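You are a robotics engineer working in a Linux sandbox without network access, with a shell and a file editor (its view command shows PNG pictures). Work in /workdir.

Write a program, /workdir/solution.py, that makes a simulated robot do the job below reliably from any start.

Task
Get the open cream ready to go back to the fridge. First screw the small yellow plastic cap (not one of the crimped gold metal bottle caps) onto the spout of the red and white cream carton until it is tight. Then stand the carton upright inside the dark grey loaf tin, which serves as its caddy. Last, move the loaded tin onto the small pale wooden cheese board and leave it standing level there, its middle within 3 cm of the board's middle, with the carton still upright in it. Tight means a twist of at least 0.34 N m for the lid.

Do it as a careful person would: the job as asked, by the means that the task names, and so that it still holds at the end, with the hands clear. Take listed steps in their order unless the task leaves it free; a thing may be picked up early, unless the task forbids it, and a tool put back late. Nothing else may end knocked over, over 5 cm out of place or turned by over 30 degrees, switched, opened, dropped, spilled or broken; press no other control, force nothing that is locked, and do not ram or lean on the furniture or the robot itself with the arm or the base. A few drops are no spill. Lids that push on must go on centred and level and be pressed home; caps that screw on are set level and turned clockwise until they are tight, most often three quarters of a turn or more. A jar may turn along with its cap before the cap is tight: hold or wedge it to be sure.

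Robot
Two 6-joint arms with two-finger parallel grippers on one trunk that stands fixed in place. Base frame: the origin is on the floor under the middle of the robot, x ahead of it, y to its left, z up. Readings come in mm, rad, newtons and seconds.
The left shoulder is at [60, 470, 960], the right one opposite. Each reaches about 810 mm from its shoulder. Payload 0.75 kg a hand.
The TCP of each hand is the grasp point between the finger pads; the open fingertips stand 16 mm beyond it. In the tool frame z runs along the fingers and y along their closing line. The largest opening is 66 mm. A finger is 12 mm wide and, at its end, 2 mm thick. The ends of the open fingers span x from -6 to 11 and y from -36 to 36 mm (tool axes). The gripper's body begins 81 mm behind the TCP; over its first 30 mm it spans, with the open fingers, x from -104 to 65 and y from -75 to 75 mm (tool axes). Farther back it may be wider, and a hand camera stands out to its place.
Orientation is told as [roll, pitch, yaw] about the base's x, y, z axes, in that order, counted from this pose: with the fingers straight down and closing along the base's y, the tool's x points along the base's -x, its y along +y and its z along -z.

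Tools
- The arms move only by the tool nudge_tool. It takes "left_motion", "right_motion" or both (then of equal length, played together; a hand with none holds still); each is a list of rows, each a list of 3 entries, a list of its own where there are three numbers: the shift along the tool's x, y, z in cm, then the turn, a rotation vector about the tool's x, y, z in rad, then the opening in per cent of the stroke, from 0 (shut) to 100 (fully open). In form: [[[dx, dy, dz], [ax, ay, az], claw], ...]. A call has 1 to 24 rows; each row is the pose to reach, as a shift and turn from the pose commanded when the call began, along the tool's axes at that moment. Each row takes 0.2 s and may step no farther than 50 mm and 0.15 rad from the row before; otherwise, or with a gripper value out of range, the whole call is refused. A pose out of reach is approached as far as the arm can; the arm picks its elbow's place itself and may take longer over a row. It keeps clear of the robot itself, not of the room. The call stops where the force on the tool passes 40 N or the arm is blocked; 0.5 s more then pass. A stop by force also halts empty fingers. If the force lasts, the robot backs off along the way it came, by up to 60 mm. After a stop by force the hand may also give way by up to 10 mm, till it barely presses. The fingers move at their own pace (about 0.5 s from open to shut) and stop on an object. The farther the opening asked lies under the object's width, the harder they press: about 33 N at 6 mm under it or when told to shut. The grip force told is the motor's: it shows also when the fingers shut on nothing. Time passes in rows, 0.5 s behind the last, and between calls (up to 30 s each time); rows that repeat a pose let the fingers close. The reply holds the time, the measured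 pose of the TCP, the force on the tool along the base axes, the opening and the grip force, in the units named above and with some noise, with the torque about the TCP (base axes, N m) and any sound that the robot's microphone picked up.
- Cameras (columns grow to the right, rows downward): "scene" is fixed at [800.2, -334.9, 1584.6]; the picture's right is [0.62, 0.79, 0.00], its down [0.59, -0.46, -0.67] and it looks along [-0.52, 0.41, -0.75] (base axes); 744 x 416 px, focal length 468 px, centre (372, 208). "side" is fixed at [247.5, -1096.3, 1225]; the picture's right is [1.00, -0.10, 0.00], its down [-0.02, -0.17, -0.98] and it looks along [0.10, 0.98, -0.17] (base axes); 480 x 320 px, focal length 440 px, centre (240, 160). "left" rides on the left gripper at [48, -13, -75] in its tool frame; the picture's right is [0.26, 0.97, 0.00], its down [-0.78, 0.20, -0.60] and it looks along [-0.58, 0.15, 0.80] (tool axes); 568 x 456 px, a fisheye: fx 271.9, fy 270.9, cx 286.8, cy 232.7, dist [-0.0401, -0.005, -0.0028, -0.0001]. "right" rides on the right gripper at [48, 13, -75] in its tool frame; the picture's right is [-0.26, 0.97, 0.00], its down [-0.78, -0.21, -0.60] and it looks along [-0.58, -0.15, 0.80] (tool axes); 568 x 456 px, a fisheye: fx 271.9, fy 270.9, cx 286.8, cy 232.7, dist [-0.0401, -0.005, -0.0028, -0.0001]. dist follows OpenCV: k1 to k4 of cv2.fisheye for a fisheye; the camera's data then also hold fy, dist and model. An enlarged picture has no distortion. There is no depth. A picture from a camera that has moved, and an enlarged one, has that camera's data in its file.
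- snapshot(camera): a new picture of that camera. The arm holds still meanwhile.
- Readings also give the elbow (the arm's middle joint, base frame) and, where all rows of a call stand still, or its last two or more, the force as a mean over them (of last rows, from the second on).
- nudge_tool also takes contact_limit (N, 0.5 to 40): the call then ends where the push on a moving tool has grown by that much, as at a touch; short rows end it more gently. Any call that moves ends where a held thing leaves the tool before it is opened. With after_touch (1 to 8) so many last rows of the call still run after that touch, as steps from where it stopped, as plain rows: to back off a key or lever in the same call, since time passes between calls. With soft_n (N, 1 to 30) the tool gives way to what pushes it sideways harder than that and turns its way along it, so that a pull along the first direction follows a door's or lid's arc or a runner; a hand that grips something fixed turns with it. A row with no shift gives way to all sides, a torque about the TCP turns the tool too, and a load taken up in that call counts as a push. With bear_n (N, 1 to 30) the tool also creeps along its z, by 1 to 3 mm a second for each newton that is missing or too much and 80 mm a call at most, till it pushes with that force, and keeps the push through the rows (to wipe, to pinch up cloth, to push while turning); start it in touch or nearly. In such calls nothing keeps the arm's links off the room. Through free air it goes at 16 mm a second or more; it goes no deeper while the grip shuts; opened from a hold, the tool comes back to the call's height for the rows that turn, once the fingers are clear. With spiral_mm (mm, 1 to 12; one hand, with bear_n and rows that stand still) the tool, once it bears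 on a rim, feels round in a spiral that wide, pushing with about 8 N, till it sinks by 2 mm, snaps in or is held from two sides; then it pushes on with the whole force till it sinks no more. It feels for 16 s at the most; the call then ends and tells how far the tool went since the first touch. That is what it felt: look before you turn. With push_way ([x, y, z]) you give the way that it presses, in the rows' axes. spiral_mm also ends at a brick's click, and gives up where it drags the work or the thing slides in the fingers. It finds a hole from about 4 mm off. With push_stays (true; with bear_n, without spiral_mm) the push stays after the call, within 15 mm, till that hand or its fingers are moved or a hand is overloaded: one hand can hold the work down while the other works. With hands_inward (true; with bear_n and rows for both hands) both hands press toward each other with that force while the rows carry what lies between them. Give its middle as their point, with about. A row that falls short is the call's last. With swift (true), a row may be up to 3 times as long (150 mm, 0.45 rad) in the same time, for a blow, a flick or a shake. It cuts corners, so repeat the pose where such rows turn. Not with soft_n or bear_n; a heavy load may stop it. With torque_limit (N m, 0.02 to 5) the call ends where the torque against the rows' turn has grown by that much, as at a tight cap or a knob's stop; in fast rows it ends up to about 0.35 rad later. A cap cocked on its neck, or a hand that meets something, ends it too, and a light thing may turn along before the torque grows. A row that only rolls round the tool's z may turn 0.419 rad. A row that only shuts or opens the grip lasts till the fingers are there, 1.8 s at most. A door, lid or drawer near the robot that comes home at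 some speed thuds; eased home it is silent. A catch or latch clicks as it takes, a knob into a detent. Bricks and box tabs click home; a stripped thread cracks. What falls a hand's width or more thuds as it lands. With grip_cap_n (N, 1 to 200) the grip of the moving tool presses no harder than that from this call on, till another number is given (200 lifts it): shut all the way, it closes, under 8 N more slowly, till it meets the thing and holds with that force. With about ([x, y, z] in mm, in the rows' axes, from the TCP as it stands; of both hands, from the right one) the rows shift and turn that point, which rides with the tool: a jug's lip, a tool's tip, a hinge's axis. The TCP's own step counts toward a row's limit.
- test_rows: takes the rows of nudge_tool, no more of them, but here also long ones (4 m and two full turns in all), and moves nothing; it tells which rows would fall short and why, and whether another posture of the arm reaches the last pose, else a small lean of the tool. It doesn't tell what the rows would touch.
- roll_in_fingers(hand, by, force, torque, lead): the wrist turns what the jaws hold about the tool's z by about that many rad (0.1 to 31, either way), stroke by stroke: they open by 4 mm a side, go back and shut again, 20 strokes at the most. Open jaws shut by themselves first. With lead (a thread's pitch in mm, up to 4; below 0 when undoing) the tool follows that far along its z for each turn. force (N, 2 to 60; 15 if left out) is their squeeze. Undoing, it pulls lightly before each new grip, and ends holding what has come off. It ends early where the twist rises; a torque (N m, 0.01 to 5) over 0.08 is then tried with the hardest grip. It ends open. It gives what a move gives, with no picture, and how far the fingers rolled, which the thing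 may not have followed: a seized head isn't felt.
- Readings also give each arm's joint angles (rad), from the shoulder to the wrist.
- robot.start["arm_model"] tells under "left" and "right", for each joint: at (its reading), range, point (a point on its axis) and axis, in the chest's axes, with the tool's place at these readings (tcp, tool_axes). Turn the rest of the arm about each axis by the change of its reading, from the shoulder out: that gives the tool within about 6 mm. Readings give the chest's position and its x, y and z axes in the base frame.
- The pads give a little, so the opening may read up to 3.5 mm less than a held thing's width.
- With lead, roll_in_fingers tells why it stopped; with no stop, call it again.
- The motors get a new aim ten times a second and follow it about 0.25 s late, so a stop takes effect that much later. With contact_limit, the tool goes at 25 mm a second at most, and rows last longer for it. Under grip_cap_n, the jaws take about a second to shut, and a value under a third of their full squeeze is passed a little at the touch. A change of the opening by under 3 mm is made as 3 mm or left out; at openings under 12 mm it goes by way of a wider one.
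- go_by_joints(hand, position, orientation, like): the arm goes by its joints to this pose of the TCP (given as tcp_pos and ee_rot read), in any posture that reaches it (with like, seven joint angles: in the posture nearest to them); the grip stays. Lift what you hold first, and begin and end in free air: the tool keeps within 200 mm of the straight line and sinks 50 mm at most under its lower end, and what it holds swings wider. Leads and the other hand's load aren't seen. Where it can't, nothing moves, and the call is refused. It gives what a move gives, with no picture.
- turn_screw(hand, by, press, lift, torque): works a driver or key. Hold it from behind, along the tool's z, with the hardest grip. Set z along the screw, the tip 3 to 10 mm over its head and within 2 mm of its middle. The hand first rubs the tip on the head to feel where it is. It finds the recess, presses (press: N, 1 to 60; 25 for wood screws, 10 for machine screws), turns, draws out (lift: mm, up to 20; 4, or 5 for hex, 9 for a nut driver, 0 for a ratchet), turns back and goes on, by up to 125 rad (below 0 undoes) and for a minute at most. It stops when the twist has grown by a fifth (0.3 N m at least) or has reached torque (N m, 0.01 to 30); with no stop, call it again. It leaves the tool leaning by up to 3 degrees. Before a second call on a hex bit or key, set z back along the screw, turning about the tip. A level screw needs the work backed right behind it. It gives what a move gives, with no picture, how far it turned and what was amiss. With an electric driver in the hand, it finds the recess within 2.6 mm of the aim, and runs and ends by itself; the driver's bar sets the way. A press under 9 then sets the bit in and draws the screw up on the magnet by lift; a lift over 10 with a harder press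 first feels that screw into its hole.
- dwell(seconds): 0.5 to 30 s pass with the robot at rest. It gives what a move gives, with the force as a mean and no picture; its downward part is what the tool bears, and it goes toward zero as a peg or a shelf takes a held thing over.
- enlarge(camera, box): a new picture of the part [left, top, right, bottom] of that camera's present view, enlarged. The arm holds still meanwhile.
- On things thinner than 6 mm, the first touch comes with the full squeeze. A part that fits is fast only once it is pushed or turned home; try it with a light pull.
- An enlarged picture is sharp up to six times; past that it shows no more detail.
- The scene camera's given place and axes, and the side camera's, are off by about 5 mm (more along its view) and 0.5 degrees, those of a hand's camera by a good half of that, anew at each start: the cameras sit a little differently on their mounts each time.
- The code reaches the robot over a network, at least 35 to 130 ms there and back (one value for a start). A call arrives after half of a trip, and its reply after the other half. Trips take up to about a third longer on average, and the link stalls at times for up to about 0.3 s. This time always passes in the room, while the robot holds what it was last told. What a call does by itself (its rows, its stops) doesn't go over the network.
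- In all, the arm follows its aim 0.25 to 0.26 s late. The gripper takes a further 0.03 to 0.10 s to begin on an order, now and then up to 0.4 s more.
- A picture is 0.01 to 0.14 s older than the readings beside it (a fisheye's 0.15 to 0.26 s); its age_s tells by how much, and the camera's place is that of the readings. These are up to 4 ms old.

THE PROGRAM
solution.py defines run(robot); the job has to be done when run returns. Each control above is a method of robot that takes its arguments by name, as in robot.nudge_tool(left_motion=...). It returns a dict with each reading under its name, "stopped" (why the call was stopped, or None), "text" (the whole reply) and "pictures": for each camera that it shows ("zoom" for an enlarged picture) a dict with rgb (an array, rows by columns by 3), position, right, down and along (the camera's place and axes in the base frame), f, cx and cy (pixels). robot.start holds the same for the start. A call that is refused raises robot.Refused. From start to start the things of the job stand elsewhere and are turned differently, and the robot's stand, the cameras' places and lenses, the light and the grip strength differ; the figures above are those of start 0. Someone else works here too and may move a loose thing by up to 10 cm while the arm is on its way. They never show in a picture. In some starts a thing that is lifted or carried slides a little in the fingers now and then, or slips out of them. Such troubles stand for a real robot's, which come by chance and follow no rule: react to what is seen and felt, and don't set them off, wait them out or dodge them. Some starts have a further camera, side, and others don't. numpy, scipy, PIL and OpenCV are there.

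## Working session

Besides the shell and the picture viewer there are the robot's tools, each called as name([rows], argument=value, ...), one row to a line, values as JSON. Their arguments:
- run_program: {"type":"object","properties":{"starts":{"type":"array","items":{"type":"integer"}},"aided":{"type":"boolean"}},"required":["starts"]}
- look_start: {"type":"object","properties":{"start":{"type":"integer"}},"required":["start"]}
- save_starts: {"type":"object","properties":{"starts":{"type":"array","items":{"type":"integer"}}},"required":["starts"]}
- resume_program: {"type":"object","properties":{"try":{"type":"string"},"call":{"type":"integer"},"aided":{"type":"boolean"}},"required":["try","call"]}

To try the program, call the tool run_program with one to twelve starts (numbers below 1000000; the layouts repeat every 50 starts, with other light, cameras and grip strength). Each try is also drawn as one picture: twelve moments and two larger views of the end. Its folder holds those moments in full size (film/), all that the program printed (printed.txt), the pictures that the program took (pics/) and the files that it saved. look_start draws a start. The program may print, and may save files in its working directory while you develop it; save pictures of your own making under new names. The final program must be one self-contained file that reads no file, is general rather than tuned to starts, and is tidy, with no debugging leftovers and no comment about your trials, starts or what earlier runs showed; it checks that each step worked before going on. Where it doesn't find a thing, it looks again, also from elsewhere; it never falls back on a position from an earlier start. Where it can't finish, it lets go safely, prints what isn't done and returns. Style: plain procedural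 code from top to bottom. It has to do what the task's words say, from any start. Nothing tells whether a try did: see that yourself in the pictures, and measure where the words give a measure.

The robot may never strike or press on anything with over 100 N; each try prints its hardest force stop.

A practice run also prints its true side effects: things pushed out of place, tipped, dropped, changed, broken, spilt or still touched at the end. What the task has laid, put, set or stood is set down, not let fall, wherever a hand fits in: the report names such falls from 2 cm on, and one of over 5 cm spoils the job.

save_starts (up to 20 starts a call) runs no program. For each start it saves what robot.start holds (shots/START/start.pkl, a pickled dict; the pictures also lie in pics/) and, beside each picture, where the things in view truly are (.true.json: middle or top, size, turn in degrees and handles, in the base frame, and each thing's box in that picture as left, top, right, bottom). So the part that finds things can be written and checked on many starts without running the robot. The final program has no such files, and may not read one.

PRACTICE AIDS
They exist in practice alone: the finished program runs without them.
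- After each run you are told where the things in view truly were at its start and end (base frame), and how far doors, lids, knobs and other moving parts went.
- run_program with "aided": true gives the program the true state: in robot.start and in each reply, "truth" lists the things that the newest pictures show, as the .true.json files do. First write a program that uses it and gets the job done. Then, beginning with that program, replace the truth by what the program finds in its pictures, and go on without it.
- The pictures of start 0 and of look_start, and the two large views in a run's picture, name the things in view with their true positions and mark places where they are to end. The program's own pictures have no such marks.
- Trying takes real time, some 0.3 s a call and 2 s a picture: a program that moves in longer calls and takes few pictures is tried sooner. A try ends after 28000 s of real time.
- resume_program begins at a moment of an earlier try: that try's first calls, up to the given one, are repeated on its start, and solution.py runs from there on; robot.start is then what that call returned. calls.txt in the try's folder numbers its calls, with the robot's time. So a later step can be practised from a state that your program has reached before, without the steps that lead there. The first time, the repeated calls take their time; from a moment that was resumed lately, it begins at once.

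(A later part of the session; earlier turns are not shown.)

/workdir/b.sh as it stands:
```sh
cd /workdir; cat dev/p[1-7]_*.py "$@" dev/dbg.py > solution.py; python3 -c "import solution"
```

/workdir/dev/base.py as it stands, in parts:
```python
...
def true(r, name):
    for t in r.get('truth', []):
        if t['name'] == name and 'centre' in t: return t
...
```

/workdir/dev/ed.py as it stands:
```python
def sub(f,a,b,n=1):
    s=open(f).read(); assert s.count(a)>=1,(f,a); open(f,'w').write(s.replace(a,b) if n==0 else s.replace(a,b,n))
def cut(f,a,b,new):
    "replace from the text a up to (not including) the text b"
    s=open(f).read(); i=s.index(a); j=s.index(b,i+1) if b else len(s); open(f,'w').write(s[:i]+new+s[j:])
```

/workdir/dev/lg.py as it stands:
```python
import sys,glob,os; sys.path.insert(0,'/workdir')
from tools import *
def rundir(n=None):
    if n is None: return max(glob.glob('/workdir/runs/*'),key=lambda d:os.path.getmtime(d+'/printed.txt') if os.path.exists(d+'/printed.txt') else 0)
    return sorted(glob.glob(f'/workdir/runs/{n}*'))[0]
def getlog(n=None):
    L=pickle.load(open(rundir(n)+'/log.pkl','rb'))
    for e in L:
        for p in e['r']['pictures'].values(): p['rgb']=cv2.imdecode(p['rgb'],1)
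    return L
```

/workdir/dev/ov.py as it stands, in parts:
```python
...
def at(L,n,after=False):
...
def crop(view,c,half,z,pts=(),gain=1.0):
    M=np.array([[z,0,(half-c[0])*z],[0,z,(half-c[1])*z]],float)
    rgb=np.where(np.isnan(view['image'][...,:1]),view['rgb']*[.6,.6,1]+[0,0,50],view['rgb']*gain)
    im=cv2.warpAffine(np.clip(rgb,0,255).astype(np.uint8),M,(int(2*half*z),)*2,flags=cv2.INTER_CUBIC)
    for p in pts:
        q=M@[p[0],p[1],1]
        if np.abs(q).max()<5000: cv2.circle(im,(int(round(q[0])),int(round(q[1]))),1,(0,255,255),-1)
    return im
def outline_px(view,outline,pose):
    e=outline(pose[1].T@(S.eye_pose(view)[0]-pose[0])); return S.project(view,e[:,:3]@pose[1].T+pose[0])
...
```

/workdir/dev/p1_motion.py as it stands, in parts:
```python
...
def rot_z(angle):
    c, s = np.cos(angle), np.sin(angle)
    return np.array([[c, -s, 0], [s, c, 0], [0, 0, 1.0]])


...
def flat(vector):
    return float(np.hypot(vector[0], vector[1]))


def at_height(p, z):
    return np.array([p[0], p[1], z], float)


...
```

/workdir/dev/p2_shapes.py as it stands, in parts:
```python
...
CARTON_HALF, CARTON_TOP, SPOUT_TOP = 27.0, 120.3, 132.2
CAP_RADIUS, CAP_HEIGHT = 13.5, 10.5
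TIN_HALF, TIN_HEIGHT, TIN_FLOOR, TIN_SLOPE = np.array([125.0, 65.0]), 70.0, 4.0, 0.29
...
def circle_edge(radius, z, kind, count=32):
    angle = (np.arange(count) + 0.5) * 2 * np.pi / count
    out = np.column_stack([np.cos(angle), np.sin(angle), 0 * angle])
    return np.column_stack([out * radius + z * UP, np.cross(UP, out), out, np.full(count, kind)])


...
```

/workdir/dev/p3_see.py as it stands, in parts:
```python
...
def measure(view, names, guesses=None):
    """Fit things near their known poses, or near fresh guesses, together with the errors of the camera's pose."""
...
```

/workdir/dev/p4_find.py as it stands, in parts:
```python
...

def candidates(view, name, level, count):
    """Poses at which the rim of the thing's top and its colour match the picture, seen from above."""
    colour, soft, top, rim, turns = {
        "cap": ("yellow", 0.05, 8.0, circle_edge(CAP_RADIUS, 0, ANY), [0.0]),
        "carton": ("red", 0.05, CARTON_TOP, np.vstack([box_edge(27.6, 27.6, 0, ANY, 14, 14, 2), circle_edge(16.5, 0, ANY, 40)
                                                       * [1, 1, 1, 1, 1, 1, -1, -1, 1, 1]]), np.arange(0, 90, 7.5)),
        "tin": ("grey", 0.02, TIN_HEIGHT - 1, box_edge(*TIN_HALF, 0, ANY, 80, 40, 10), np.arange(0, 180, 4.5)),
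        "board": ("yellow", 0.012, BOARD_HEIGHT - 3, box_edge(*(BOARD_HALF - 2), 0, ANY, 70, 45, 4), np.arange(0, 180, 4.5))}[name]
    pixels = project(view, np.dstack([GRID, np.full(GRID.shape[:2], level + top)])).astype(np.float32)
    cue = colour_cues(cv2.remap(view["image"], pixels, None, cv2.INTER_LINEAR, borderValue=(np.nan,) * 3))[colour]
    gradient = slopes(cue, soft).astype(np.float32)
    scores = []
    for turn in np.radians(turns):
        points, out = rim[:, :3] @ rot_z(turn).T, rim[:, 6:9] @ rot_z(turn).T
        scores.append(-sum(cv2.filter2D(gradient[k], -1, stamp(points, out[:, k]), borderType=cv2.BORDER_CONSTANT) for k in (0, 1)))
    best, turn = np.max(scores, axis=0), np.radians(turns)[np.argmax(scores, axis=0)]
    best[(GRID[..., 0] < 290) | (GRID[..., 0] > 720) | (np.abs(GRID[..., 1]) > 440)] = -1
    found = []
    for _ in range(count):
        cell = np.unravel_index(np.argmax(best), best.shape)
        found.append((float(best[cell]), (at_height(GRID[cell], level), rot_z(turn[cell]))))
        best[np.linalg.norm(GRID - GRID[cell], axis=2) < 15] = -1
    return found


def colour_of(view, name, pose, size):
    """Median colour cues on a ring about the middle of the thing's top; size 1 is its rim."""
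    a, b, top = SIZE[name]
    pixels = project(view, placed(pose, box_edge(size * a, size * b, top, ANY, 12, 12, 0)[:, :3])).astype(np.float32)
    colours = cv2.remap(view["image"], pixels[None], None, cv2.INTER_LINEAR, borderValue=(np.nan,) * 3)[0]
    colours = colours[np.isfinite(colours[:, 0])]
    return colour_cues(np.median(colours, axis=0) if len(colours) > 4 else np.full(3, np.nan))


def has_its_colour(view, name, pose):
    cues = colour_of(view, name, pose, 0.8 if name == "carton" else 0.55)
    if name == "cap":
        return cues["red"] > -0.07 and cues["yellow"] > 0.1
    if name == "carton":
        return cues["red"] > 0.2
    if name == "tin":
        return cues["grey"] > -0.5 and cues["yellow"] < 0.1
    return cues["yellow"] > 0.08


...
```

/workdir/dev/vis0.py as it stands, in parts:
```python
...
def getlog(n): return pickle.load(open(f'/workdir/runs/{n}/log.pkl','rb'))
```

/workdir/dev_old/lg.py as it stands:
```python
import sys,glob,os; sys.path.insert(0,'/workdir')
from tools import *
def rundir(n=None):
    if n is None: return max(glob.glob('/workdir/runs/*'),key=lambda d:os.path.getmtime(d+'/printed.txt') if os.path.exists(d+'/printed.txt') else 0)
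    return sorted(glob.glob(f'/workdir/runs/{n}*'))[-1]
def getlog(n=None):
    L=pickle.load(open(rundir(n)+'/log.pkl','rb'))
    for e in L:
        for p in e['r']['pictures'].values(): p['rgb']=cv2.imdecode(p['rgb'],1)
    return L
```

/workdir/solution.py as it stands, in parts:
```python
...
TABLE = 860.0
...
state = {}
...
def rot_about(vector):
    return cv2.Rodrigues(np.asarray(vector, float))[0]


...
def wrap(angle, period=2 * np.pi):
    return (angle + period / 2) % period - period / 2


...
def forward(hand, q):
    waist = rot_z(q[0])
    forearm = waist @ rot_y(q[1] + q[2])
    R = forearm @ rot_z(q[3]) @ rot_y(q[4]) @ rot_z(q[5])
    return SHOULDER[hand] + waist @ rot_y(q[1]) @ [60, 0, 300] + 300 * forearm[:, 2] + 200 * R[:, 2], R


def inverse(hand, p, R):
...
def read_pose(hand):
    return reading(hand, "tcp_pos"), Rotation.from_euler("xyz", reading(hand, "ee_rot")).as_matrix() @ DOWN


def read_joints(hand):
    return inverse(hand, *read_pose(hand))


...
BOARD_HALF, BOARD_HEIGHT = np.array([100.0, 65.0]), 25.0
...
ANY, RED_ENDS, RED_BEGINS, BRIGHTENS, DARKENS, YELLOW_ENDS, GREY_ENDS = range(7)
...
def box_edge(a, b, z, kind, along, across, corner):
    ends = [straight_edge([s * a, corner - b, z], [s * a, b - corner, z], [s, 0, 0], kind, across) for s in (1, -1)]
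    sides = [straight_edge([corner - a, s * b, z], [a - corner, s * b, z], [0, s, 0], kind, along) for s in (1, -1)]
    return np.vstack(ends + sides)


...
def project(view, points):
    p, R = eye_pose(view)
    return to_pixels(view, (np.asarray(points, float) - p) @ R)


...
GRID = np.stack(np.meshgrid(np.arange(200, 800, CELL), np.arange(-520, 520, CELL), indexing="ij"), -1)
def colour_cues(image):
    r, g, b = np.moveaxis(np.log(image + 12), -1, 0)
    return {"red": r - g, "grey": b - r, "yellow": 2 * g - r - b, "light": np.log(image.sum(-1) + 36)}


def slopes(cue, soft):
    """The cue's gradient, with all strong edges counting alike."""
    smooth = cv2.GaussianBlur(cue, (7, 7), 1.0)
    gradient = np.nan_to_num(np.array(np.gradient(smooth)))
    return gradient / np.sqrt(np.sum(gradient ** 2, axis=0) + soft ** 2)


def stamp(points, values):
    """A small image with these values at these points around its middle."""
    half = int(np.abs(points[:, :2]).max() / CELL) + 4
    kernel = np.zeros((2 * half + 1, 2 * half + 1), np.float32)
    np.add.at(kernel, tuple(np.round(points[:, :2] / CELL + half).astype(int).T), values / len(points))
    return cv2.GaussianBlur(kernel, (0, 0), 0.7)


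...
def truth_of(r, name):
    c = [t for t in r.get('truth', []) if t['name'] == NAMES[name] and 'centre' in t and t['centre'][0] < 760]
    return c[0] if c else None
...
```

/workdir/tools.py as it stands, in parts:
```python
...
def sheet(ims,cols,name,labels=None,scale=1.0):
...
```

View /workdir/v/a.jpg

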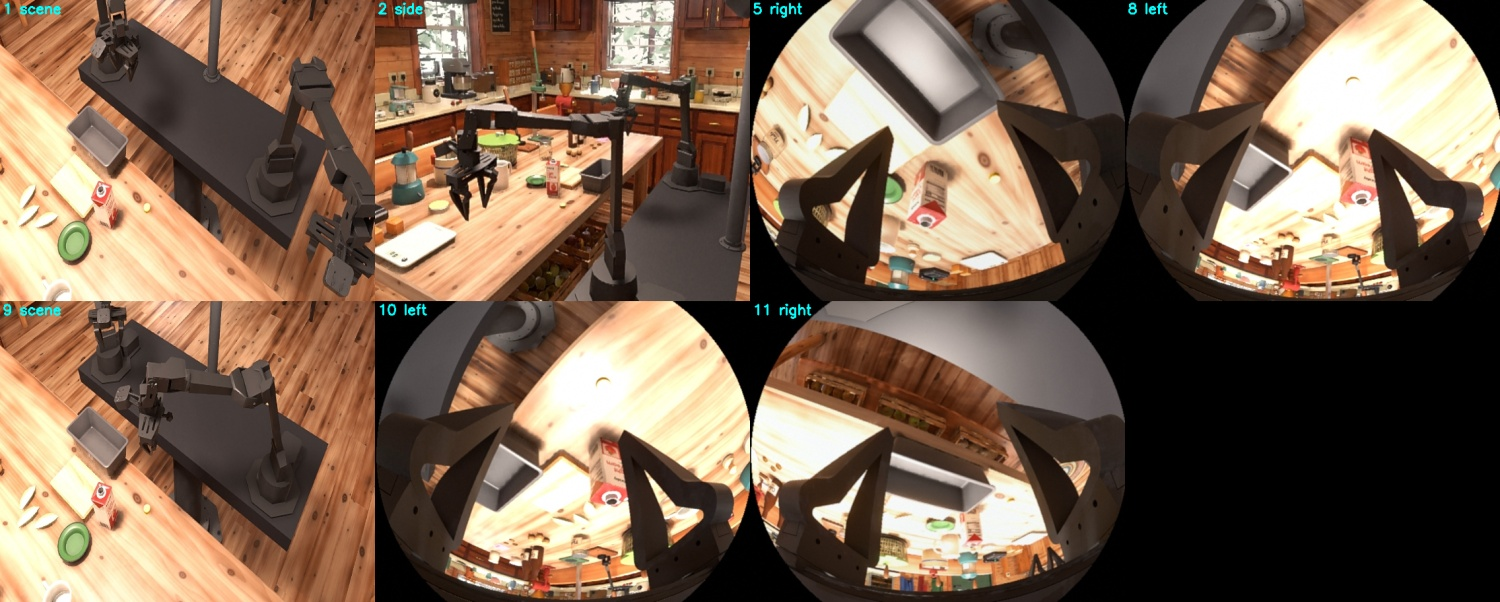

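```bash
cd /workdir; cat > dev/t33.py <<'E'
import sys,glob; sys.path.insert(0,'/workdir'); sys.path.insert(0,'/workdir/dev')
from ov import *
L=getlog('026_start19'); true=(np.array([545,-138,860.]),S.rot_z(np.pi/2)); ims=[]
for e in L:
    if e['name']=='snapshot' and e['n']<=32:
        v=at(L,e['n'],True)
        r=S.measure(v,['board'],{'board':true})
        c=S.candidates(v,'board',S.TABLE,4)
        cu=S.colour_of(v,'board',true,.55)
        print(e['n'],e['kw']['camera'],f"q {r['score']['board']:.2f} yellow {cu['yellow']:.2f} light {cu['light']:.2f}",[(round(m,2),int(S.flat(p[0]-true[0])),round(S.measure(v,['board'],{'board':p})['score']['board'],2)) for m,p in c])
        if e['n'] in(22,20,30,18):
            px=outline_px(v,S.board_outline,true); c=px.mean(0); half=1.0*np.abs(px-c).max()+15; ims.append(cv2.resize(crop(v,c,half,300/half,px[::2]),(600,600)))
sheet(ims,2,'a.jpg')
E
python3 dev/t33.py
```

```text
1 scene q 0.57 yellow 0.09 light 6.66 [(0.54, 35, 0.1), (0.54, 245, 0.17), (0.53, 326, 0.11), (0.53, 219, 0.18)]
2 side q 0.55 yellow 0.17 light 6.62 [(0.51, 361, 0.18), (0.48, 376, 0.18), (0.47, 341, 0.25), (0.47, 191, 0.28)]
5 right q 0.29 yellow 0.03 light 6.64 [(0.37, 243, 0.3), (0.34, 279, 0.12), (0.34, 302, 0.1), (0.33, 498, 0.06)]
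8 left q 0.42 yellow 0.00 light 6.69 [(0.59, 197, 0.04), (0.55, 229, 0.08), (0.54, 257, 0.04), (0.54, 214, 0.07)]
9 scene q 0.53 yellow 0.09 light 6.66 [(0.55, 319, 0.11), (0.55, 39, 0.11), (0.53, 334, 0.1), (0.52, 245, 0.17)]
10 left q 0.52 yellow 0.00 light 6.68 [(0.51, 222, 0.27), (0.51, 130, 0.1), (0.5, 208, 0.24), (0.49, 197, 0.16)]
11 right q 0.22 yellow 0.01 light 6.65 [(0.43, 188, 0.12), (0.43, 116, 0.09), (0.43, 204, 0.16), (0.42, 232, 0.07)]
14 right q 0.34 yellow 0.04 light 6.63 [(0.37, 244, 0.3), (0.36, 438, 0.09), (0.36, 307, 0.11), (0.36, 230, 0.17)]
16 right q 0.15 yellow 0.01 light 6.61 [(0.48, 223, 0.2), (0.43, 218, 0.1), (0.41, 114, 0.13), (0.41, 105, 0.08)]
18 right q 0.11 yellow 0.01 light 6.68 [(0.38, 253, 0.18), (0.38, 289, 0.13), (0.37, 154, 0.02), (0.36, 173, 0.03)]
20 right q 0.58 yellow 0.08 light 6.59 [(0.43, 232, 0.29), (0.42, 3, 0.58), (0.41, 260, 0.06), (0.41, 418, 0.1)]
22 scene q 0.54 yellow 0.09 light 6.66 [(0.55, 321, 0.1), (0.53, 37, 0.09), (0.52, 336, 0.07), (0.51, 306, 0.11)]
24 left q 0.50 yellow 0.00 light 6.68 [(0.51, 133, 0.03), (0.5, 222, 0.23), (0.48, 199, 0.15), (0.48, 178, 0.27)]
26 left q 0.53 yellow 0.01 light 6.68 [(0.49, 403, 0.1), (0.47, 389, 0.1), (0.46, 454, 0.04), (0.45, 468, 0.04)]
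28 left q 0.00 yellow nan light nan [(0.61, 509, 0.07), (0.55, 495, 0.05), (0.5, 480, 0.02), (0.48, 524, 0.04)]
30 left q 0.59 yellow 0.00 light 6.68 [(0.52, 127, 0.14), (0.48, 208, 0.25), (0.47, 32, 0.19), (0.46, 224, 0.28)]
32 scene q 0.52 yellow 0.08 light 6.66 [(0.56, 323, 0.11), (0.54, 37, 0.09), (0.53, 242, 0.17), (0.52, 309, 0.1)]
```

```bash
cd /workdir; cat > dev/t34.py <<'E'
import sys,glob; sys.path.insert(0,'/workdir'); sys.path.insert(0,'/workdir/dev')
from ov import *
from solution import *
def cands(view,cues,parts,count=8):
    top=BOARD_HEIGHT-2; rim=box_edge(*(BOARD_HALF-3),0,ANY,70,45,4); turns=np.radians(np.arange(0,180,4.5))
    pixels=project(view,np.dstack([GRID,np.full(GRID.shape[:2],TABLE+top)])).astype(np.float32)
    cc=colour_cues(cv2.remap(view["image"],pixels,None,cv2.INTER_LINEAR,borderValue=(np.nan,)*3))
    g=sum(slopes(cc[c],soft) for c,soft in cues).astype(np.float32)/len(cues)
    scores=[]
    for turn in turns:
        pts,out=rim[:,:3]@rot_z(turn).T,rim[:,6:9]@rot_z(turn).T
        groups=[np.ones(len(rim),bool)] if not parts else [np.abs(rim[:,6])>.5,np.abs(rim[:,6])<.5]
        sc=[-sum(cv2.filter2D(g[k],-1,stamp(pts[m],out[m,k]),borderType=cv2.BORDER_CONSTANT) for k in(0,1)) for m in groups]
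        scores.append(np.min(sc,0))
    best,turn=np.max(scores,0),turns[np.argmax(scores,0)]
    best[(GRID[...,0]<290)|(GRID[...,0]>720)|(np.abs(GRID[...,1])>440)]=-1
    f=[]
    for _ in range(count):
        cell=np.unravel_index(np.argmax(best),best.shape); f.append((float(best[cell]),GRID[cell],turn[cell])); best[np.linalg.norm(GRID-GRID[cell],axis=2)<15]=-1
    return f
V=[([('yellow',.012)],0),([('yellow',.012)],1),([('light',.02)],1),([('light',.05)],1),([('yellow',.012),('light',.02)],1),([('grey',.03)],1)]
seen=set(); R=[]
for d in sorted(glob.glob('/workdir/runs/02[36]_*'),reverse=True):
    s=d.split('start')[1]
    if s in seen: continue
    seen.add(s); L=getlog(d.split('/')[-1]); t=[S.truth_of(e['r'],'board') for e in L if S.truth_of(e['r'],'board')][0]
    true=(np.array([*t['centre'][:2],860.]),rot_z(np.pi/2)); line=f'{s:>2}'
    for e in [e for e in L if e['name']=='snapshot' and e['n']<=8 and e['kw']['camera']!='side'][:3]:
        v=at(L,e['n'],True); q=measure(v,['board'],{'board':true})['score']['board']
        ranks=[]
        for cu,pa in V:
            f=cands(v,cu,pa); k=[i for i,(m,p,tu) in enumerate(f) if flat(p-true[0][:2])<18 and abs(wrap(tu-np.pi/2,np.pi))<.15]
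            ranks.append(f'{k[0]}:{int(100*f[k[0]][0])}' if k else '-')
        line+=f" | {e['kw']['camera'][0]} q{q:.2f} "+' '.join(ranks)
    print(line,flush=True)
E
time python3 dev/t34.py
```

```text
 9 | s q0.68 0:86 0:86 0:92 0:80 0:89 0:89 | r q0.52 - - 0:50 0:38 6:26 0:53 | l q0.66 - - 0:64 0:54 0:48 0:59
 3 | s q0.58 0:85 0:77 0:88 0:72 0:82 0:68 | r q0.64 0:65 0:55 0:51 0:40 0:53 0:47 | l q0.58 0:69 0:63 0:59 0:47 0:60 0:56
 2 | s q0.72 0:83 0:79 0:88 0:75 0:83 0:76 | r q0.55 0:64 0:61 0:64 0:59 0:60 0:63 | l q0.54 - - 0:68 0:54 1:30 0:74
19 | s q0.55 - - 3:50 - - 0:57 | r q0.32 - - 0:65 1:46 2:28 0:56 | l q0.39 - - 1:46 1:37 0:33 0:50
18 | s q0.63 0:78 0:73 0:90 0:75 0:81 0:66 | r q0.64 - - 0:65 0:49 0:44 0:65 | l q0.65 0:85 0:79 0:82 0:68 0:79 0:76
17 | s q0.66 0:76 1:56 0:71 0:59 0:65 0:50 | r q0.56 - - 0:61 0:53 - 0:61 | l q0.67 0:88 0:87 0:83 0:69 0:85 0:79
16 | s q0.66 0:93 0:89 0:87 0:74 0:88 0:73 | r q0.45 0:83 0:74 0:65 0:52 0:69 0:63 | l q0.62 0:67 0:64 0:66 0:54 0:65 0:53
15 | s q0.73 0:77 0:76 0:86 0:73 0:82 1:44 | r q0.50 0:55 0:50 0:68 0:53 0:59 0:67 | l q0.72 0:83 0:74 0:78 0:64 0:75 0:74
14 | s q0.68 1:49 - - - - - | r q0.67 0:75 0:63 0:64 0:58 0:64 0:61 | l q0.72 0:81 0:74 0:69 0:58 0:72 0:64
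13 | s q0.51 0:73 7:35 - - - - | r q0.53 - - 0:65 0:44 - 0:67 | l q0.62 0:92 0:88 0:78 0:62 0:83 0:71
12 | s q0.62 0:86 0:78 0:91 0:77 0:85 0:71 | r q0.68 0:63 0:58 0:58 0:45 0:58 0:56 | l q0.64 - - 0:55 0:42 - 0:59
 0 | s q0.68 0:87 0:87 0:93 0:80 0:90 0:75 | r q0.40 - - 0:62 0:49 - 0:63 | l q0.57 0:61 0:41 0:67 0:54 0:52 0:68
 8 | s q0.71 0:81 0:78 0:95 0:86 0:86 7:34 | r q0.45 0:68 0:65 0:62 1:51 0:62 0:45 | l q0.72 0:76 0:68 0:63 0:47 0:65 0:49
 7 | s q0.75 0:85 0:76 0:88 0:70 0:82 0:63 | r q0.53 0:75 0:68 0:71 0:56 0:69 0:64 | l q0.67 0:81 0:70 0:78 0:64 0:74 0:76
 6 | s q0.67 0:91 0:86 0:86 0:71 0:86 0:85 | r q0.45 - - 6:40 - - 0:39 | l q0.19 - - - - - 4:38
 5 | s q0.59 0:89 0:86 0:94 0:82 0:90 0:75 | r q0.59 - - 0:60 0:52 0:46 0:52 | l q0.51 - - 0:82 0:64 0:47 0:86
 4 | s q0.62 0:91 0:88 0:91 0:79 0:90 0:67 | r q0.49 0:64 0:63 0:67 0:49 0:62 0:65 | l q0.68 0:88 0:82 0:83 0:70 0:82 0:78
11 | s q0.64 0:91 0:89 0:90 0:78 0:90 0:75 | r q0.48 0:60 0:58 0:66 0:52 0:63 0:66 | l q0.67 0:61 0:44 0:77 0:61 0:60 0:78
10 | s q0.39 1:49 - 2:44 6:32 - - | r q0.67 0:57 0:56 0:61 0:57 0:56 0:61 | l q0.62 0:88 0:83 0:84 0:70 0:83 0:81
 1 | s q0.39 - - 0:50 - 0:51 - | r q0.41 0:77 0:72 0:67 0:56 0:69 0:55 | l q0.66 0:91 0:86 0:79 0:62 0:83 0:70
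real	5m46.619s
user	5m24.954s
sys	0m1.782s
```

```bash
cd /workdir/dev; cat > /tmp/e5.py <<'E'
import sys; sys.path.insert(0,'/workdir/dev')
from ed import *
cut('p4_find.py','def candidates(view, name, level, count):','def colour_of(','''def rim_match(cue, soft, rim, turns, combine):
    """How well a rim at which the cue falls off fits at each place, at its best turn; its ends and sides are scored apart."""
    gradient, ends, scores = slopes(cue, soft).astype(np.float32), np.abs(rim[:, 6]) > 0.7, []
    for turn in turns:
        points, out = rim[:, :3] @ rot_z(turn).T, rim[:, 6:9] @ rot_z(turn).T
        scores.append(np.min([-sum(cv2.filter2D(gradient[k], -1, stamp(points[part], out[part, k]), borderType=cv2.BORDER_CONSTANT)
                                   for k in (0, 1)) for part in ((ends, ~ends) if combine else (ends | ~ends,))], axis=0))
    return np.max(scores, axis=0), turns[np.argmax(scores, axis=0)]


def candidates(view, name, level, count):
    """Poses at which the rim of the thing's top and its colour match the picture, seen from above."""
    carton_rim = np.vstack([box_edge(27.6, 27.6, 0, ANY, 14, 14, 2), circle_edge(16.5, 0, ANY, 40) * [1, 1, 1, 1, 1, 1, -1, -1, 1, 1]])
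    top, rim, turns, cues = {
        "cap": (8.0, circle_edge(CAP_RADIUS, 0, ANY), [0.0], [("yellow", 0.05, False)]),
        "carton": (CARTON_TOP, carton_rim, np.arange(0, 90, 7.5), [("red", 0.05, False)]),
        "tin": (TIN_HEIGHT - 1, box_edge(*TIN_HALF, 0, ANY, 80, 40, 10), np.arange(0, 180, 4.5), [("grey", 0.02, False)]),
        "board": (BOARD_HEIGHT - 2, box_edge(*(BOARD_HALF - 2.5), 0, ANY, 70, 45, 4), np.arange(0, 180, 4.5),
                  [("yellow", 0.012, False), ("light", 0.02, True)])}[name]
    pixels = project(view, np.dstack([GRID, np.full(GRID.shape[:2], level + top)])).astype(np.float32)
    colours = colour_cues(cv2.remap(view["image"], pixels, None, cv2.INTER_LINEAR, borderValue=(np.nan,) * 3))
    found = []
    for colour, soft, both_ways in cues:
        best, turn = rim_match(colours[colour], soft, rim, np.radians(turns), both_ways)
        best[(GRID[..., 0] < 290) | (GRID[..., 0] > 720) | (np.abs(GRID[..., 1]) > 440)] = -1
        for _ in range(count):
            cell = np.unravel_index(np.argmax(best), best.shape)
            found.append((float(best[cell]), (at_height(GRID[cell], level), rot_z(turn[cell]))))
            best[np.linalg.norm(GRID - GRID[cell], axis=2) < 15] = -1
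    return found


''')
sub('p4_find.py','''def rim_match(cue, soft, rim, turns, combine):
    """How well a rim at which the cue falls off fits at each place, at its best turn; its ends and sides are scored apart."""''','''def rim_match(cue, soft, rim, turns, both_ways):
    """How well a rim at which the cue falls off fits at each place, and at which turn.

    With both_ways the worse of its ends and its sides counts, so that the grain of wood does not pass for it."""''')
sub('p4_find.py','if combine else','if both_ways else')
sub('p4_find.py','''    return cues["yellow"] > 0.08
''','''    return cues["yellow"] > 0.06 or cues["light"] > 6.55
''')
E
python3 /tmp/e5.py; cd ..; sh b.sh; grep -vE "seen|turn |line up|cap from" runs/026_start12/trace.txt | sed -n '/tin grasp/,$p' | cut -c1-170 | head -64
```

```text
[138 #80] tin grasp left [11.5 53.8 48. ] [ -68.3   35.2   74.9    1.2   31.4 -152.4]
[156 #88] close on tin miss [ 0.8 -0.7 -2.7]
[157 #89] gripped l p [ 292.8 -112.9  905.1] F [ 4.  -8.9  0.9] M [0.22, 0.35, 0.03] o 3.40 g 32.70 q5 -152.93 
[157 #89]    TRUE tin [347, -125, 897] y88 t2
[159 #90] lifted l p [ 292.  -112.7  907.9] F [ 1.7 -7.1 -9.3] M [0.57, 0.42, 0.0] o 3.40 g 33.20 q5 -153.01 
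[159 #90]    TRUE tin [346, -124, 899] y88 t1 carton [329, -174, 934] y169 t1
[159 #91]   load tin 0.33 moved [ 4.9 -1.6 -0.5] [0.2 3.1 2. ] tilt [-0.   2.3]
[161 #93] over [ 292.  -114.3  950.6] l p [ 290.8 -116.5  942.9] F [  4.3 -11.1  -7.5] M [0.47, 0.38, 0.02] o 3.40 g 32.60 q5 -153.43 
[161 #93]    TRUE cap [327, -183, 1030] y-66 t3 carton [328, -179, 965] y169 t3 tin [345, -128, 933] y88 t3 board [525, -10, 872] y90 t0
[161 #94]   load tin 0.23 moved [0. 0. 0.] [0. 0. 0.] tilt [ 0.4 -0.5]
[161 #96] STOPPED stopped in row 5 (left hand): the force on the tool passed its limit at 40 N (the readings are from after the stop); the commanded pose is now the mea
[165 #97] over [319.8 -97.3 950.6] l p [319.6 -97.  926.5] F [  8.5 -18.5  -7.3] M [0.42, 0.32, -0.04] o 3.40 g 33.30 q5 -148.46 
[165 #97]    TRUE cap [357, -166, 1011] y-66 t5 carton [357, -160, 947] y169 t5 tin [374, -108, 916] y88 t5 board [525, -10, 872] y90 t0
[165 #98]   load tin 0.30 moved [ 1.5 -1.4  2. ] [ 0.5 -0.2  1.5] tilt [-0.4 -2.5]
[165 #100] STOPPED stopped in row 4 (left hand): the force on the tool passed its limit at 40 N (the readings are from after the stop); the commanded pose is now the mea
[166 #101] STOPPED stopped in row 7 (left hand): the force on the tool passed its limit at 40 N (the readings are from after the stop); the commanded pose is now the mea
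[170 #102] over [349.1 -76.4 952.1] l p [348.5 -74.8 920.2] F [  8.8 -15.5 -11.1] M [-0.09, 0.12, 0.06] o 3.40 g 33.10 q5 -142.93 
[170 #102]    TRUE cap [389, -143, 1004] y-66 t5 carton [387, -138, 940] y170 t5 tin [402, -85, 908] y89 t5 board [525, -10, 872] y90 t0
[170 #103]   load tin 0.30 moved [0.7 0.1 0.2] [-0.4 -0.7  0.5] tilt [ 1.9 -3.6]
[170 #105] STOPPED stopped in row 6 (left hand): the force on the tool passed its limit at 40 N (the readings are from after the stop); the commanded pose is now the mea
[173 #106] STOPPED stopped in row 8 (left hand): the force on the tool passed its limit at 40 N (the readings are from after the stop); the commanded pose is now the mea
[175 #107] STOPPED stopped in row 8 (left hand): the force on the tool passed its limit at 40 N (the readings are from after the stop); the commanded pose is now the mea
[177 #107] TROUBLE the left hand was stopped: stopped in row 8 (left hand): the force on the tool passed its limit at 40 N (the readings are from after the stop); the com
[177 #107]    TRUE cap [412, -124, 1000] y-65 t4 carton [409, -119, 936] y170 t4 tin [422, -67, 903] y89 t4 board [537, -9, 872] y90 t0
[179 #108] lifted l p [367.4 -55.  918.7] F [ 1.8 -2.6 -5.1] M [0.34, 0.31, -0.06] o 3.40 g 33.10 q5 -138.84 
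[179 #108]    TRUE tin [421, -65, 905] y89 t6 carton [408, -118, 938] y170 t6
[179 #109]   load tin 0.48 moved [-1.9 -0.  -1.6] [ 0.1  0.1 -0.4] tilt [ 3.8 -3.9]
[181 #110] over [ 293.3 -112.6  920.4] l p [ 291.8 -110.4  917.2] F [-0.7  2.6 -4.6] M [0.58, 0.52, 0.01] o 3.40 g 32.80 q5 -156.84 
[181 #110]    TRUE cap [331, -173, 1006] y-64 t1 carton [332, -171, 941] y171 t1 tin [346, -120, 907] y90 t1 board [537, -9, 872] y90 t0
[183 #111] low l p [ 294.4 -111.4  912.8] F [  0.   -1.5 -11.3] M [0.35, 0.33, 0.01] o 3.40 g 32.70 q5 -155.53 
[183 #111]    TRUE tin [348, -121, 902] y90 t1 carton [334, -172, 937] y171 t1
[185 #112] down [ 293.3 -112.6  904.4] goal [ 347.3 -123.4  860. ] l p [ 295.1 -110.8  905.2] F [-0.6  1.8  0.4] M [-0.41, -0.02, -0.04] o 3.40 g 33.10 q5 -156.53 
[185 #112]    TRUE tin [349, -121, 896] y90 t1 carton [335, -171, 931] y171 t1
[186 #113] let go l p [ 295.1 -110.4  905.1] F [-1.6  6.  -2.7] M [-0.42, -0.07, 0.02] o 33.40 g 0.10 q5 -156.91 
[186 #113]    TRUE tin [350, -120, 895] y90 t0 carton [336, -171, 930] y171 t0
[194 #117] tin grasp left [21.5 53.8 48. ] [ -67.4   33.4   78.2    0.1   30.4 -151.1]
[207 #124] close on tin miss [ 1.3 -1.2 -3.3]
[208 #125] gripped l p [ 296.2 -100.9  904.2] F [ 3.4 -7.4  0.7] M [0.54, 0.35, 0.07] o 3.40 g 32.90 q5 -151.14 
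[208 #125]    TRUE tin [350, -122, 897] y88 t3
[210 #126] lifted l p [ 296.2 -101.5  909.3] F [ -0.2   0.2 -12.8] M [-0.13, 0.2, 0.08] o 3.40 g 32.90 q5 -151.54 
[210 #126]    TRUE tin [350, -123, 901] y88 t2 carton [332, -173, 936] y167 t2
[210 #127]   load tin 0.36 moved [ 5.3 -1.4 -2.6] [0.5 2.1 1.7] tilt [-0.3  1. ]
[212 #129] over [ 296.4 -102.2  948.2] l p [ 296.6 -100.7  927.6] F [ -0.3   0.3 -16.9] M [-0.12, 0.09, -0.02] o 3.40 g 33.00 q5 -151.75 
[212 #129]    TRUE cap [332, -177, 1015] y-68 t3 carton [333, -173, 950] y167 t3 tin [350, -121, 918] y88 t3 board [537, -9, 872] y90 t0
[212 #130]   load tin 0.41 moved [-1.7 -1.   0.6] [0.2 0.1 1.2] tilt [-0.  -1.8]
[212 #132] STOPPED stopped in row 4 (left hand): the force on the tool passed its limit at 40 N (the readings are from after the stop); the commanded pose is now the mea
[216 #133] over [326.8 -81.7 950.1] l p [324.2 -80.6 918.4] F [ 11.3 -18.8 -10.5] M [0.69, 0.56, -0.06] o 3.40 g 33.40 q5 -145.73 
[216 #133]    TRUE cap [363, -158, 1003] y-68 t4 carton [362, -153, 938] y167 t4 tin [378, -101, 906] y88 t4 board [537, -9, 872] y90 t0
[216 #134]   load tin 0.42 moved [0.6 0.1 0.3] [-0.5 -0.5  0.7] tilt [ 1.6 -3.6]
[216 #136] STOPPED stopped in row 3 (left hand): the force on the tool passed its limit at 40 N (the readings are from after the stop); the commanded pose is now the mea
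[219 #137] over [353.5 -61.  949.7] l p [350.3 -61.1 912.4] F [ 10.7 -17.9 -15. ] M [-0.13, -0.01, 0.08] o 3.40 g 32.60 q5 -140.15 
[219 #137]    TRUE cap [389, -137, 999] y-68 t3 carton [388, -134, 934] y168 t3 tin [403, -82, 901] y89 t3 board [537, -9, 872] y90 t0
[219 #138]   load tin 0.54 moved [ 0.7 -0.1  0.5] [0.1 0.9 0. ] tilt [ 1.9 -2.1]
[219 #140] STOPPED stopped in row 5 (left hand): the force on the tool passed its limit at 40 N (the readings are from after the stop); the commanded pose is now the mea
[222 #141] STOPPED stopped in row 7 (left hand): the force on the tool passed its limit at 40 N (the readings are from after the stop); the commanded pose is now the mea
[226 #142] over [379.7 -43.3 950.2] l p [374.2 -42.7 915.6] F [  7.6 -15.5 -11.8] M [0.03, 0.24, -0.03] o 3.40 g 32.80 q5 -135.66 
[226 #142]    TRUE cap [414, -120, 1000] y-67 t4 carton [412, -115, 936] y168 t4 tin [427, -63, 903] y89 t4 board [543, -8, 872] y90 t0
[226 #143]   load tin 0.47 moved [-0.6 -0.4  0.5] [ 0.5 -0.6 -0.1] tilt [ 2.  -3.4]
[226 #145] STOPPED stopped in row 6 (left hand): the force on the tool passed its limit at 40 N (the readings are from after the stop); the commanded pose is now the mea
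[230 #146] over [404.4 -25.6 950.9] l p [398.5 -28.3 934.2] F [ 0.5 -1.9 -9.3] M [-0.15, -0.19, 0.12] o 3.40 g 33.00 q5 -130.19 
[230 #146]    TRUE cap [438, -103, 1022] y-68 t2 carton [436, -101, 957] y168 t2 tin [451, -49, 923] y89 t2 board [546, -8, 872] y91 t0
[230 #147]   load tin 0.43 moved [ 1.1 -0.3  0.5] [0.5 0.  0.3] tilt [ 1.5 -1.5]
[232 #149] over [428.9 -13.8 951.1] l p [428.6 -12.1 944.8] F [ -1.5   2.7 -10.5] M [0.19, 0.37, 0.02] o 3.40 g 32.50 q5 -127.57 
[232 #149]    TRUE cap [469, -84, 1034] y-66 t1 carton [468, -83, 969] y169 t1 tin [482, -32, 934] y90 t1 board [546, -8, 872] y91 t0
```

```bash
cd /workdir; cat > dev/t35.py <<'E'
import sys; sys.path.insert(0,'/workdir'); sys.path.insert(0,'/workdir/dev')
from ov import *
from solution import *
L=getlog('026_start12'); np.set_printoptions(precision=0,suppress=True,linewidth=200)
aim=None
for e in L:
    if e['name']=='nudge_tool' and 88<=e['n']<=160 and 'left_motion' in e['kw']:
        S.state['reply']=e['r']; q=read_joints('left')
        if aim is None: aim=e['snap']['arms']['left']['aim']
        p,R=forward('left',aim); row=e['kw']['left_motion'][-1]
        aim=inverse('left',p+R@(10*np.array(row[0])),R@rot_about(row[1]))
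        if e['r']['stopped']: aim=q
        print(e['n'],'S' if e['r']['stopped'] else ' ',len(e['kw']['left_motion']),'q',np.degrees(q[:3]),'aim-q',1000*(aim-q),'z',int(read_pose('left')[0][2]),'F',e['r']['left_force'])
E
python3 dev/t35.py; grep -h "tin grasp" runs/026*/trace.txt | cut -c1-100
```

```text
88   11 q [-68.  36.  75.] aim-q [  2. -16.   2. -11.   2.  15.] z 906 F [5.5, -11.5, 2.8]
89   1 q [-68.  36.  75.] aim-q [  2. -15.  -1.  -5.   4.  21.] z 906 F [4.0, -8.9, 0.9]
90   5 q [-68.  36.  74.] aim-q [  0. -44. -17.   6.  -4.  10.] z 909 F [1.7, -7.1, -9.3]
93   6 q [-69.  35.  66.] aim-q [  2. -47. -10.   7.  -7.   8.] z 944 F [4.3, -11.1, -7.5]
96 S 5 q [-65.  36.  68.] aim-q [0. 0. 0. 0. 0. 0.] z 931 F [-7.1, 15.3, -6.2]
97   5 q [-65.  36.  69.] aim-q [  0. -39.  -1.  -0.   1.  -2.] z 928 F [8.5, -18.5, -7.3]
100 S 6 q [-63.  36.  69.] aim-q [0. 0. 0. 0. 0. 0.] z 921 F [-6.4, 13.7, -5.9]
101 S 7 q [-61.  35.  71.] aim-q [0. 0. 0. 0. 0. 0.] z 917 F [-4.7, 10.5, -3.9]
102   8 q [-61.  35.  70.] aim-q [ -1. -50.  -2.  -2.  -6.  11.] z 921 F [8.8, -15.5, -11.1]
105 S 8 q [-60.  35.  68.] aim-q [0. 0. 0. 0. 0. 0.] z 926 F [-12.5, 20.8, -8.8]
106 S 10 q [-58.  35.  71.] aim-q [0. 0. 0. 0. 0. 0.] z 921 F [-10.3, 18.9, -5.2]
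107 S 8 q [-57.  34.  73.] aim-q [0. 0. 0. 0. 0. 0.] z 917 F [3.4, -3.3, -0.1]
108   5 q [-57.  34.  71.] aim-q [ -1. -16.  -7.   1.  -5.   2.] z 920 F [1.8, -2.6, -5.1]
110   8 q [-69.  35.  72.] aim-q [  3. -17. -10.  -8. -11.  16.] z 918 F [-0.7, 2.6, -4.6]
111   6 q [-68.  36.  71.] aim-q [  1. -39. -11.   7.  -8.   1.] z 914 F [0.0, -1.5, -11.3]
112   7 q [-68.  36.  73.] aim-q [-3.  5.  5.  4.  3. -2.] z 906 F [-0.6, 1.8, 0.4]
113   1 q [-68.  36.  73.] aim-q [-2.  5.  5. -0.  1.  4.] z 906 F [-1.6, 6.0, -2.7]
114   9 q [-69.  23.  83.] aim-q [  5.  -2. -14.  -8.   6.   6.] z 964 F [1.2, -4.7, -1.3]
115   23 q [-58. -33. 117.] aim-q [ -7.  26. -11.   2.   5.  -5.] z 1076 F [1.1, -0.5, 4.4]
118   22 q [-68.  20.  87.] aim-q [ 3. -0. -3. -2. -2.  1.] z 970 F [1.1, -3.8, 1.9]
121   5 q [-67.  26.  84.] aim-q [  1.   0.  -2. -14.   0.   9.] z 945 F [2.5, -3.9, 1.8]
124   11 q [-67.  34.  78.] aim-q [ 1. -6.  3.  0. -3. -3.] z 905 F [-3.5, 5.3, -2.7]
125   1 q [-67.  34.  78.] aim-q [-0. -6.  3.  3. -3.  3.] z 905 F [3.4, -7.4, 0.7]
126   5 q [-67.  34.  77.] aim-q [  1. -33. -10.   0. -12.   7.] z 910 F [-0.2, 0.2, -12.8]
129   5 q [-67.  34.  72.] aim-q [  0. -50. -17.  -1.  -9.   7.] z 928 F [-0.3, 0.3, -16.9]
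132 S 6 q [-65.  34.  73.] aim-q [0. 0. 0. 0. 0. 0.] z 922 F [-3.6, 9.1, -3.7]
133   6 q [-63.  34.  73.] aim-q [  3. -49.  -5.  -1.  -3.   3.] z 919 F [11.3, -18.8, -10.5]
136 S 6 q [-62.  34.  74.] aim-q [0. 0. 0. 0. 0. 0.] z 915 F [-6.3, 14.6, -5.0]
137   7 q [-60.  33.  76.] aim-q [  4. -61.  -3.   0.  -0.   6.] z 913 F [10.7, -17.9, -15.0]
140 S 8 q [-60.  33.  73.] aim-q [0. 0. 0. 0. 0. 0.] z 924 F [-2.8, 6.1, -3.6]
141 S 7 q [-56.  33.  75.] aim-q [0. 0. 0. 0. 0. 0.] z 916 F [3.4, -5.4, 1.0]
142   8 q [-56.  33.  76.] aim-q [  5. -52.  -9.   7.  -6.  -0.] z 917 F [7.6, -15.5, -11.8]
145 S 8 q [-55.  32.  73.] aim-q [0. 0. 0. 0. 0. 0.] z 936 F [-5.3, 8.8, -5.2]
146   6 q [-52.  31.  75.] aim-q [  7. -32.   9.   8. -22.   4.] z 935 F [0.5, -1.9, -9.3]
149   5 q [-49.  31.  73.] aim-q [  6. -39.   2.  -1. -23.  22.] z 946 F [-1.5, 2.7, -10.5]
152   5 q [-45.  32.  70.] aim-q [  5. -21.  -4.   2. -25.  16.] z 959 F [-6.1, 5.8, -8.2]
155   5 q [-42.  36.  63.] aim-q [  7. -20.  -2.   4. -23.  16.] z 960 F [-6.6, 5.7, -6.9]
159   7 q [-42.  37.  64.] aim-q [ 11.  -4.   4.  -3. -24.  22.] z 947 F [2.3, -3.0, 1.0]
160   9 q [-42.  37.  65.] aim-q [  5.  -7.   9.  13. -16.   0.] z 930 F [-6.9, 6.4, -2.7]
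[159 #93] tin grasp right [-1.5 53.8 48. ] [ 44.    5.9 123.3  41.8  22.5  89.2]
[194 #114] tin grasp right [-1.5 53.8 48. ] [ 43.4   6.4 122.2  40.1  23.1  91.4]
[138 #80] tin grasp left [11.5 53.8 48. ] [ -68.3   35.2   74.9    1.2   31.4 -152.4]
[194 #117] tin grasp left [21.5 53.8 48. ] [ -67.4   33.4   78.2    0.1   30.4 -151.1]
[391 #230] tin grasp right [-7.6 54.6 50.8] [ 50.1  -5.3 130.4  -2.7  29.9 137.8]
[149 #83] tin grasp right [ 0.3 54.2 49.6] [ 52.5   0.5 126.3   7.6  22.  130.8]
[182 #101] tin grasp right [ 0.3 54.2 49.6] [ 52.5   2.3 124.    6.   22.9 134. ]
[179 #98] tin grasp right [-1.5 53.8 48. ] [ 50.1   8.4 118.3  36.   23.3 105.5]
[260 #149] tin grasp left [ 9.7 54.2 49.6] [ -64.3   29.3   83.2    5.6   37.7 -151.5]
[172 #102] tin grasp right [ 2.4 54.6 50.8] [ 46.2  -9.4 134.8  -0.5  29.7 135.4]
[143 #82] tin grasp left [ 1.5 53.8 48. ] [ -61.9   25.6   92.4   -6.9   24.6 -141.9]
[174 #100] tin grasp right [-31.5  53.8  48. ] [ 29.2  -3.2 134.7  52.2  26.5  69.9]
```

```bash
cd /workdir; ls; cat b.sh; wc -l dev/p*.py dev/dbg.py; ls runs | tail -20
```

```text
b.sh
dev
dev_old
pics
runs
shots
solution.py
start0
tools.py
v
cd /workdir; cat dev/p[1-7]_*.py "$@" dev/dbg.py > solution.py; python3 -c "import solution"
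  307 dev/p1_motion.py
  142 dev/p2_shapes.py
  333 dev/p3_see.py
  115 dev/p4_find.py
  272 dev/p5_plan.py
  232 dev/p6_handle.py
  314 dev/p7_job.py
    9 dev/pics.py
   76 dev/dbg.py
 1800 total
023_start7
023_start8
023_start9
024_start10
025_start10
026_start0
026_start12
026_start13
026_start14
026_start15
026_start16
026_start17
026_start18
026_start19
026_start2
026_start3
026_start9
027_start2
028_start13
029_start13
```

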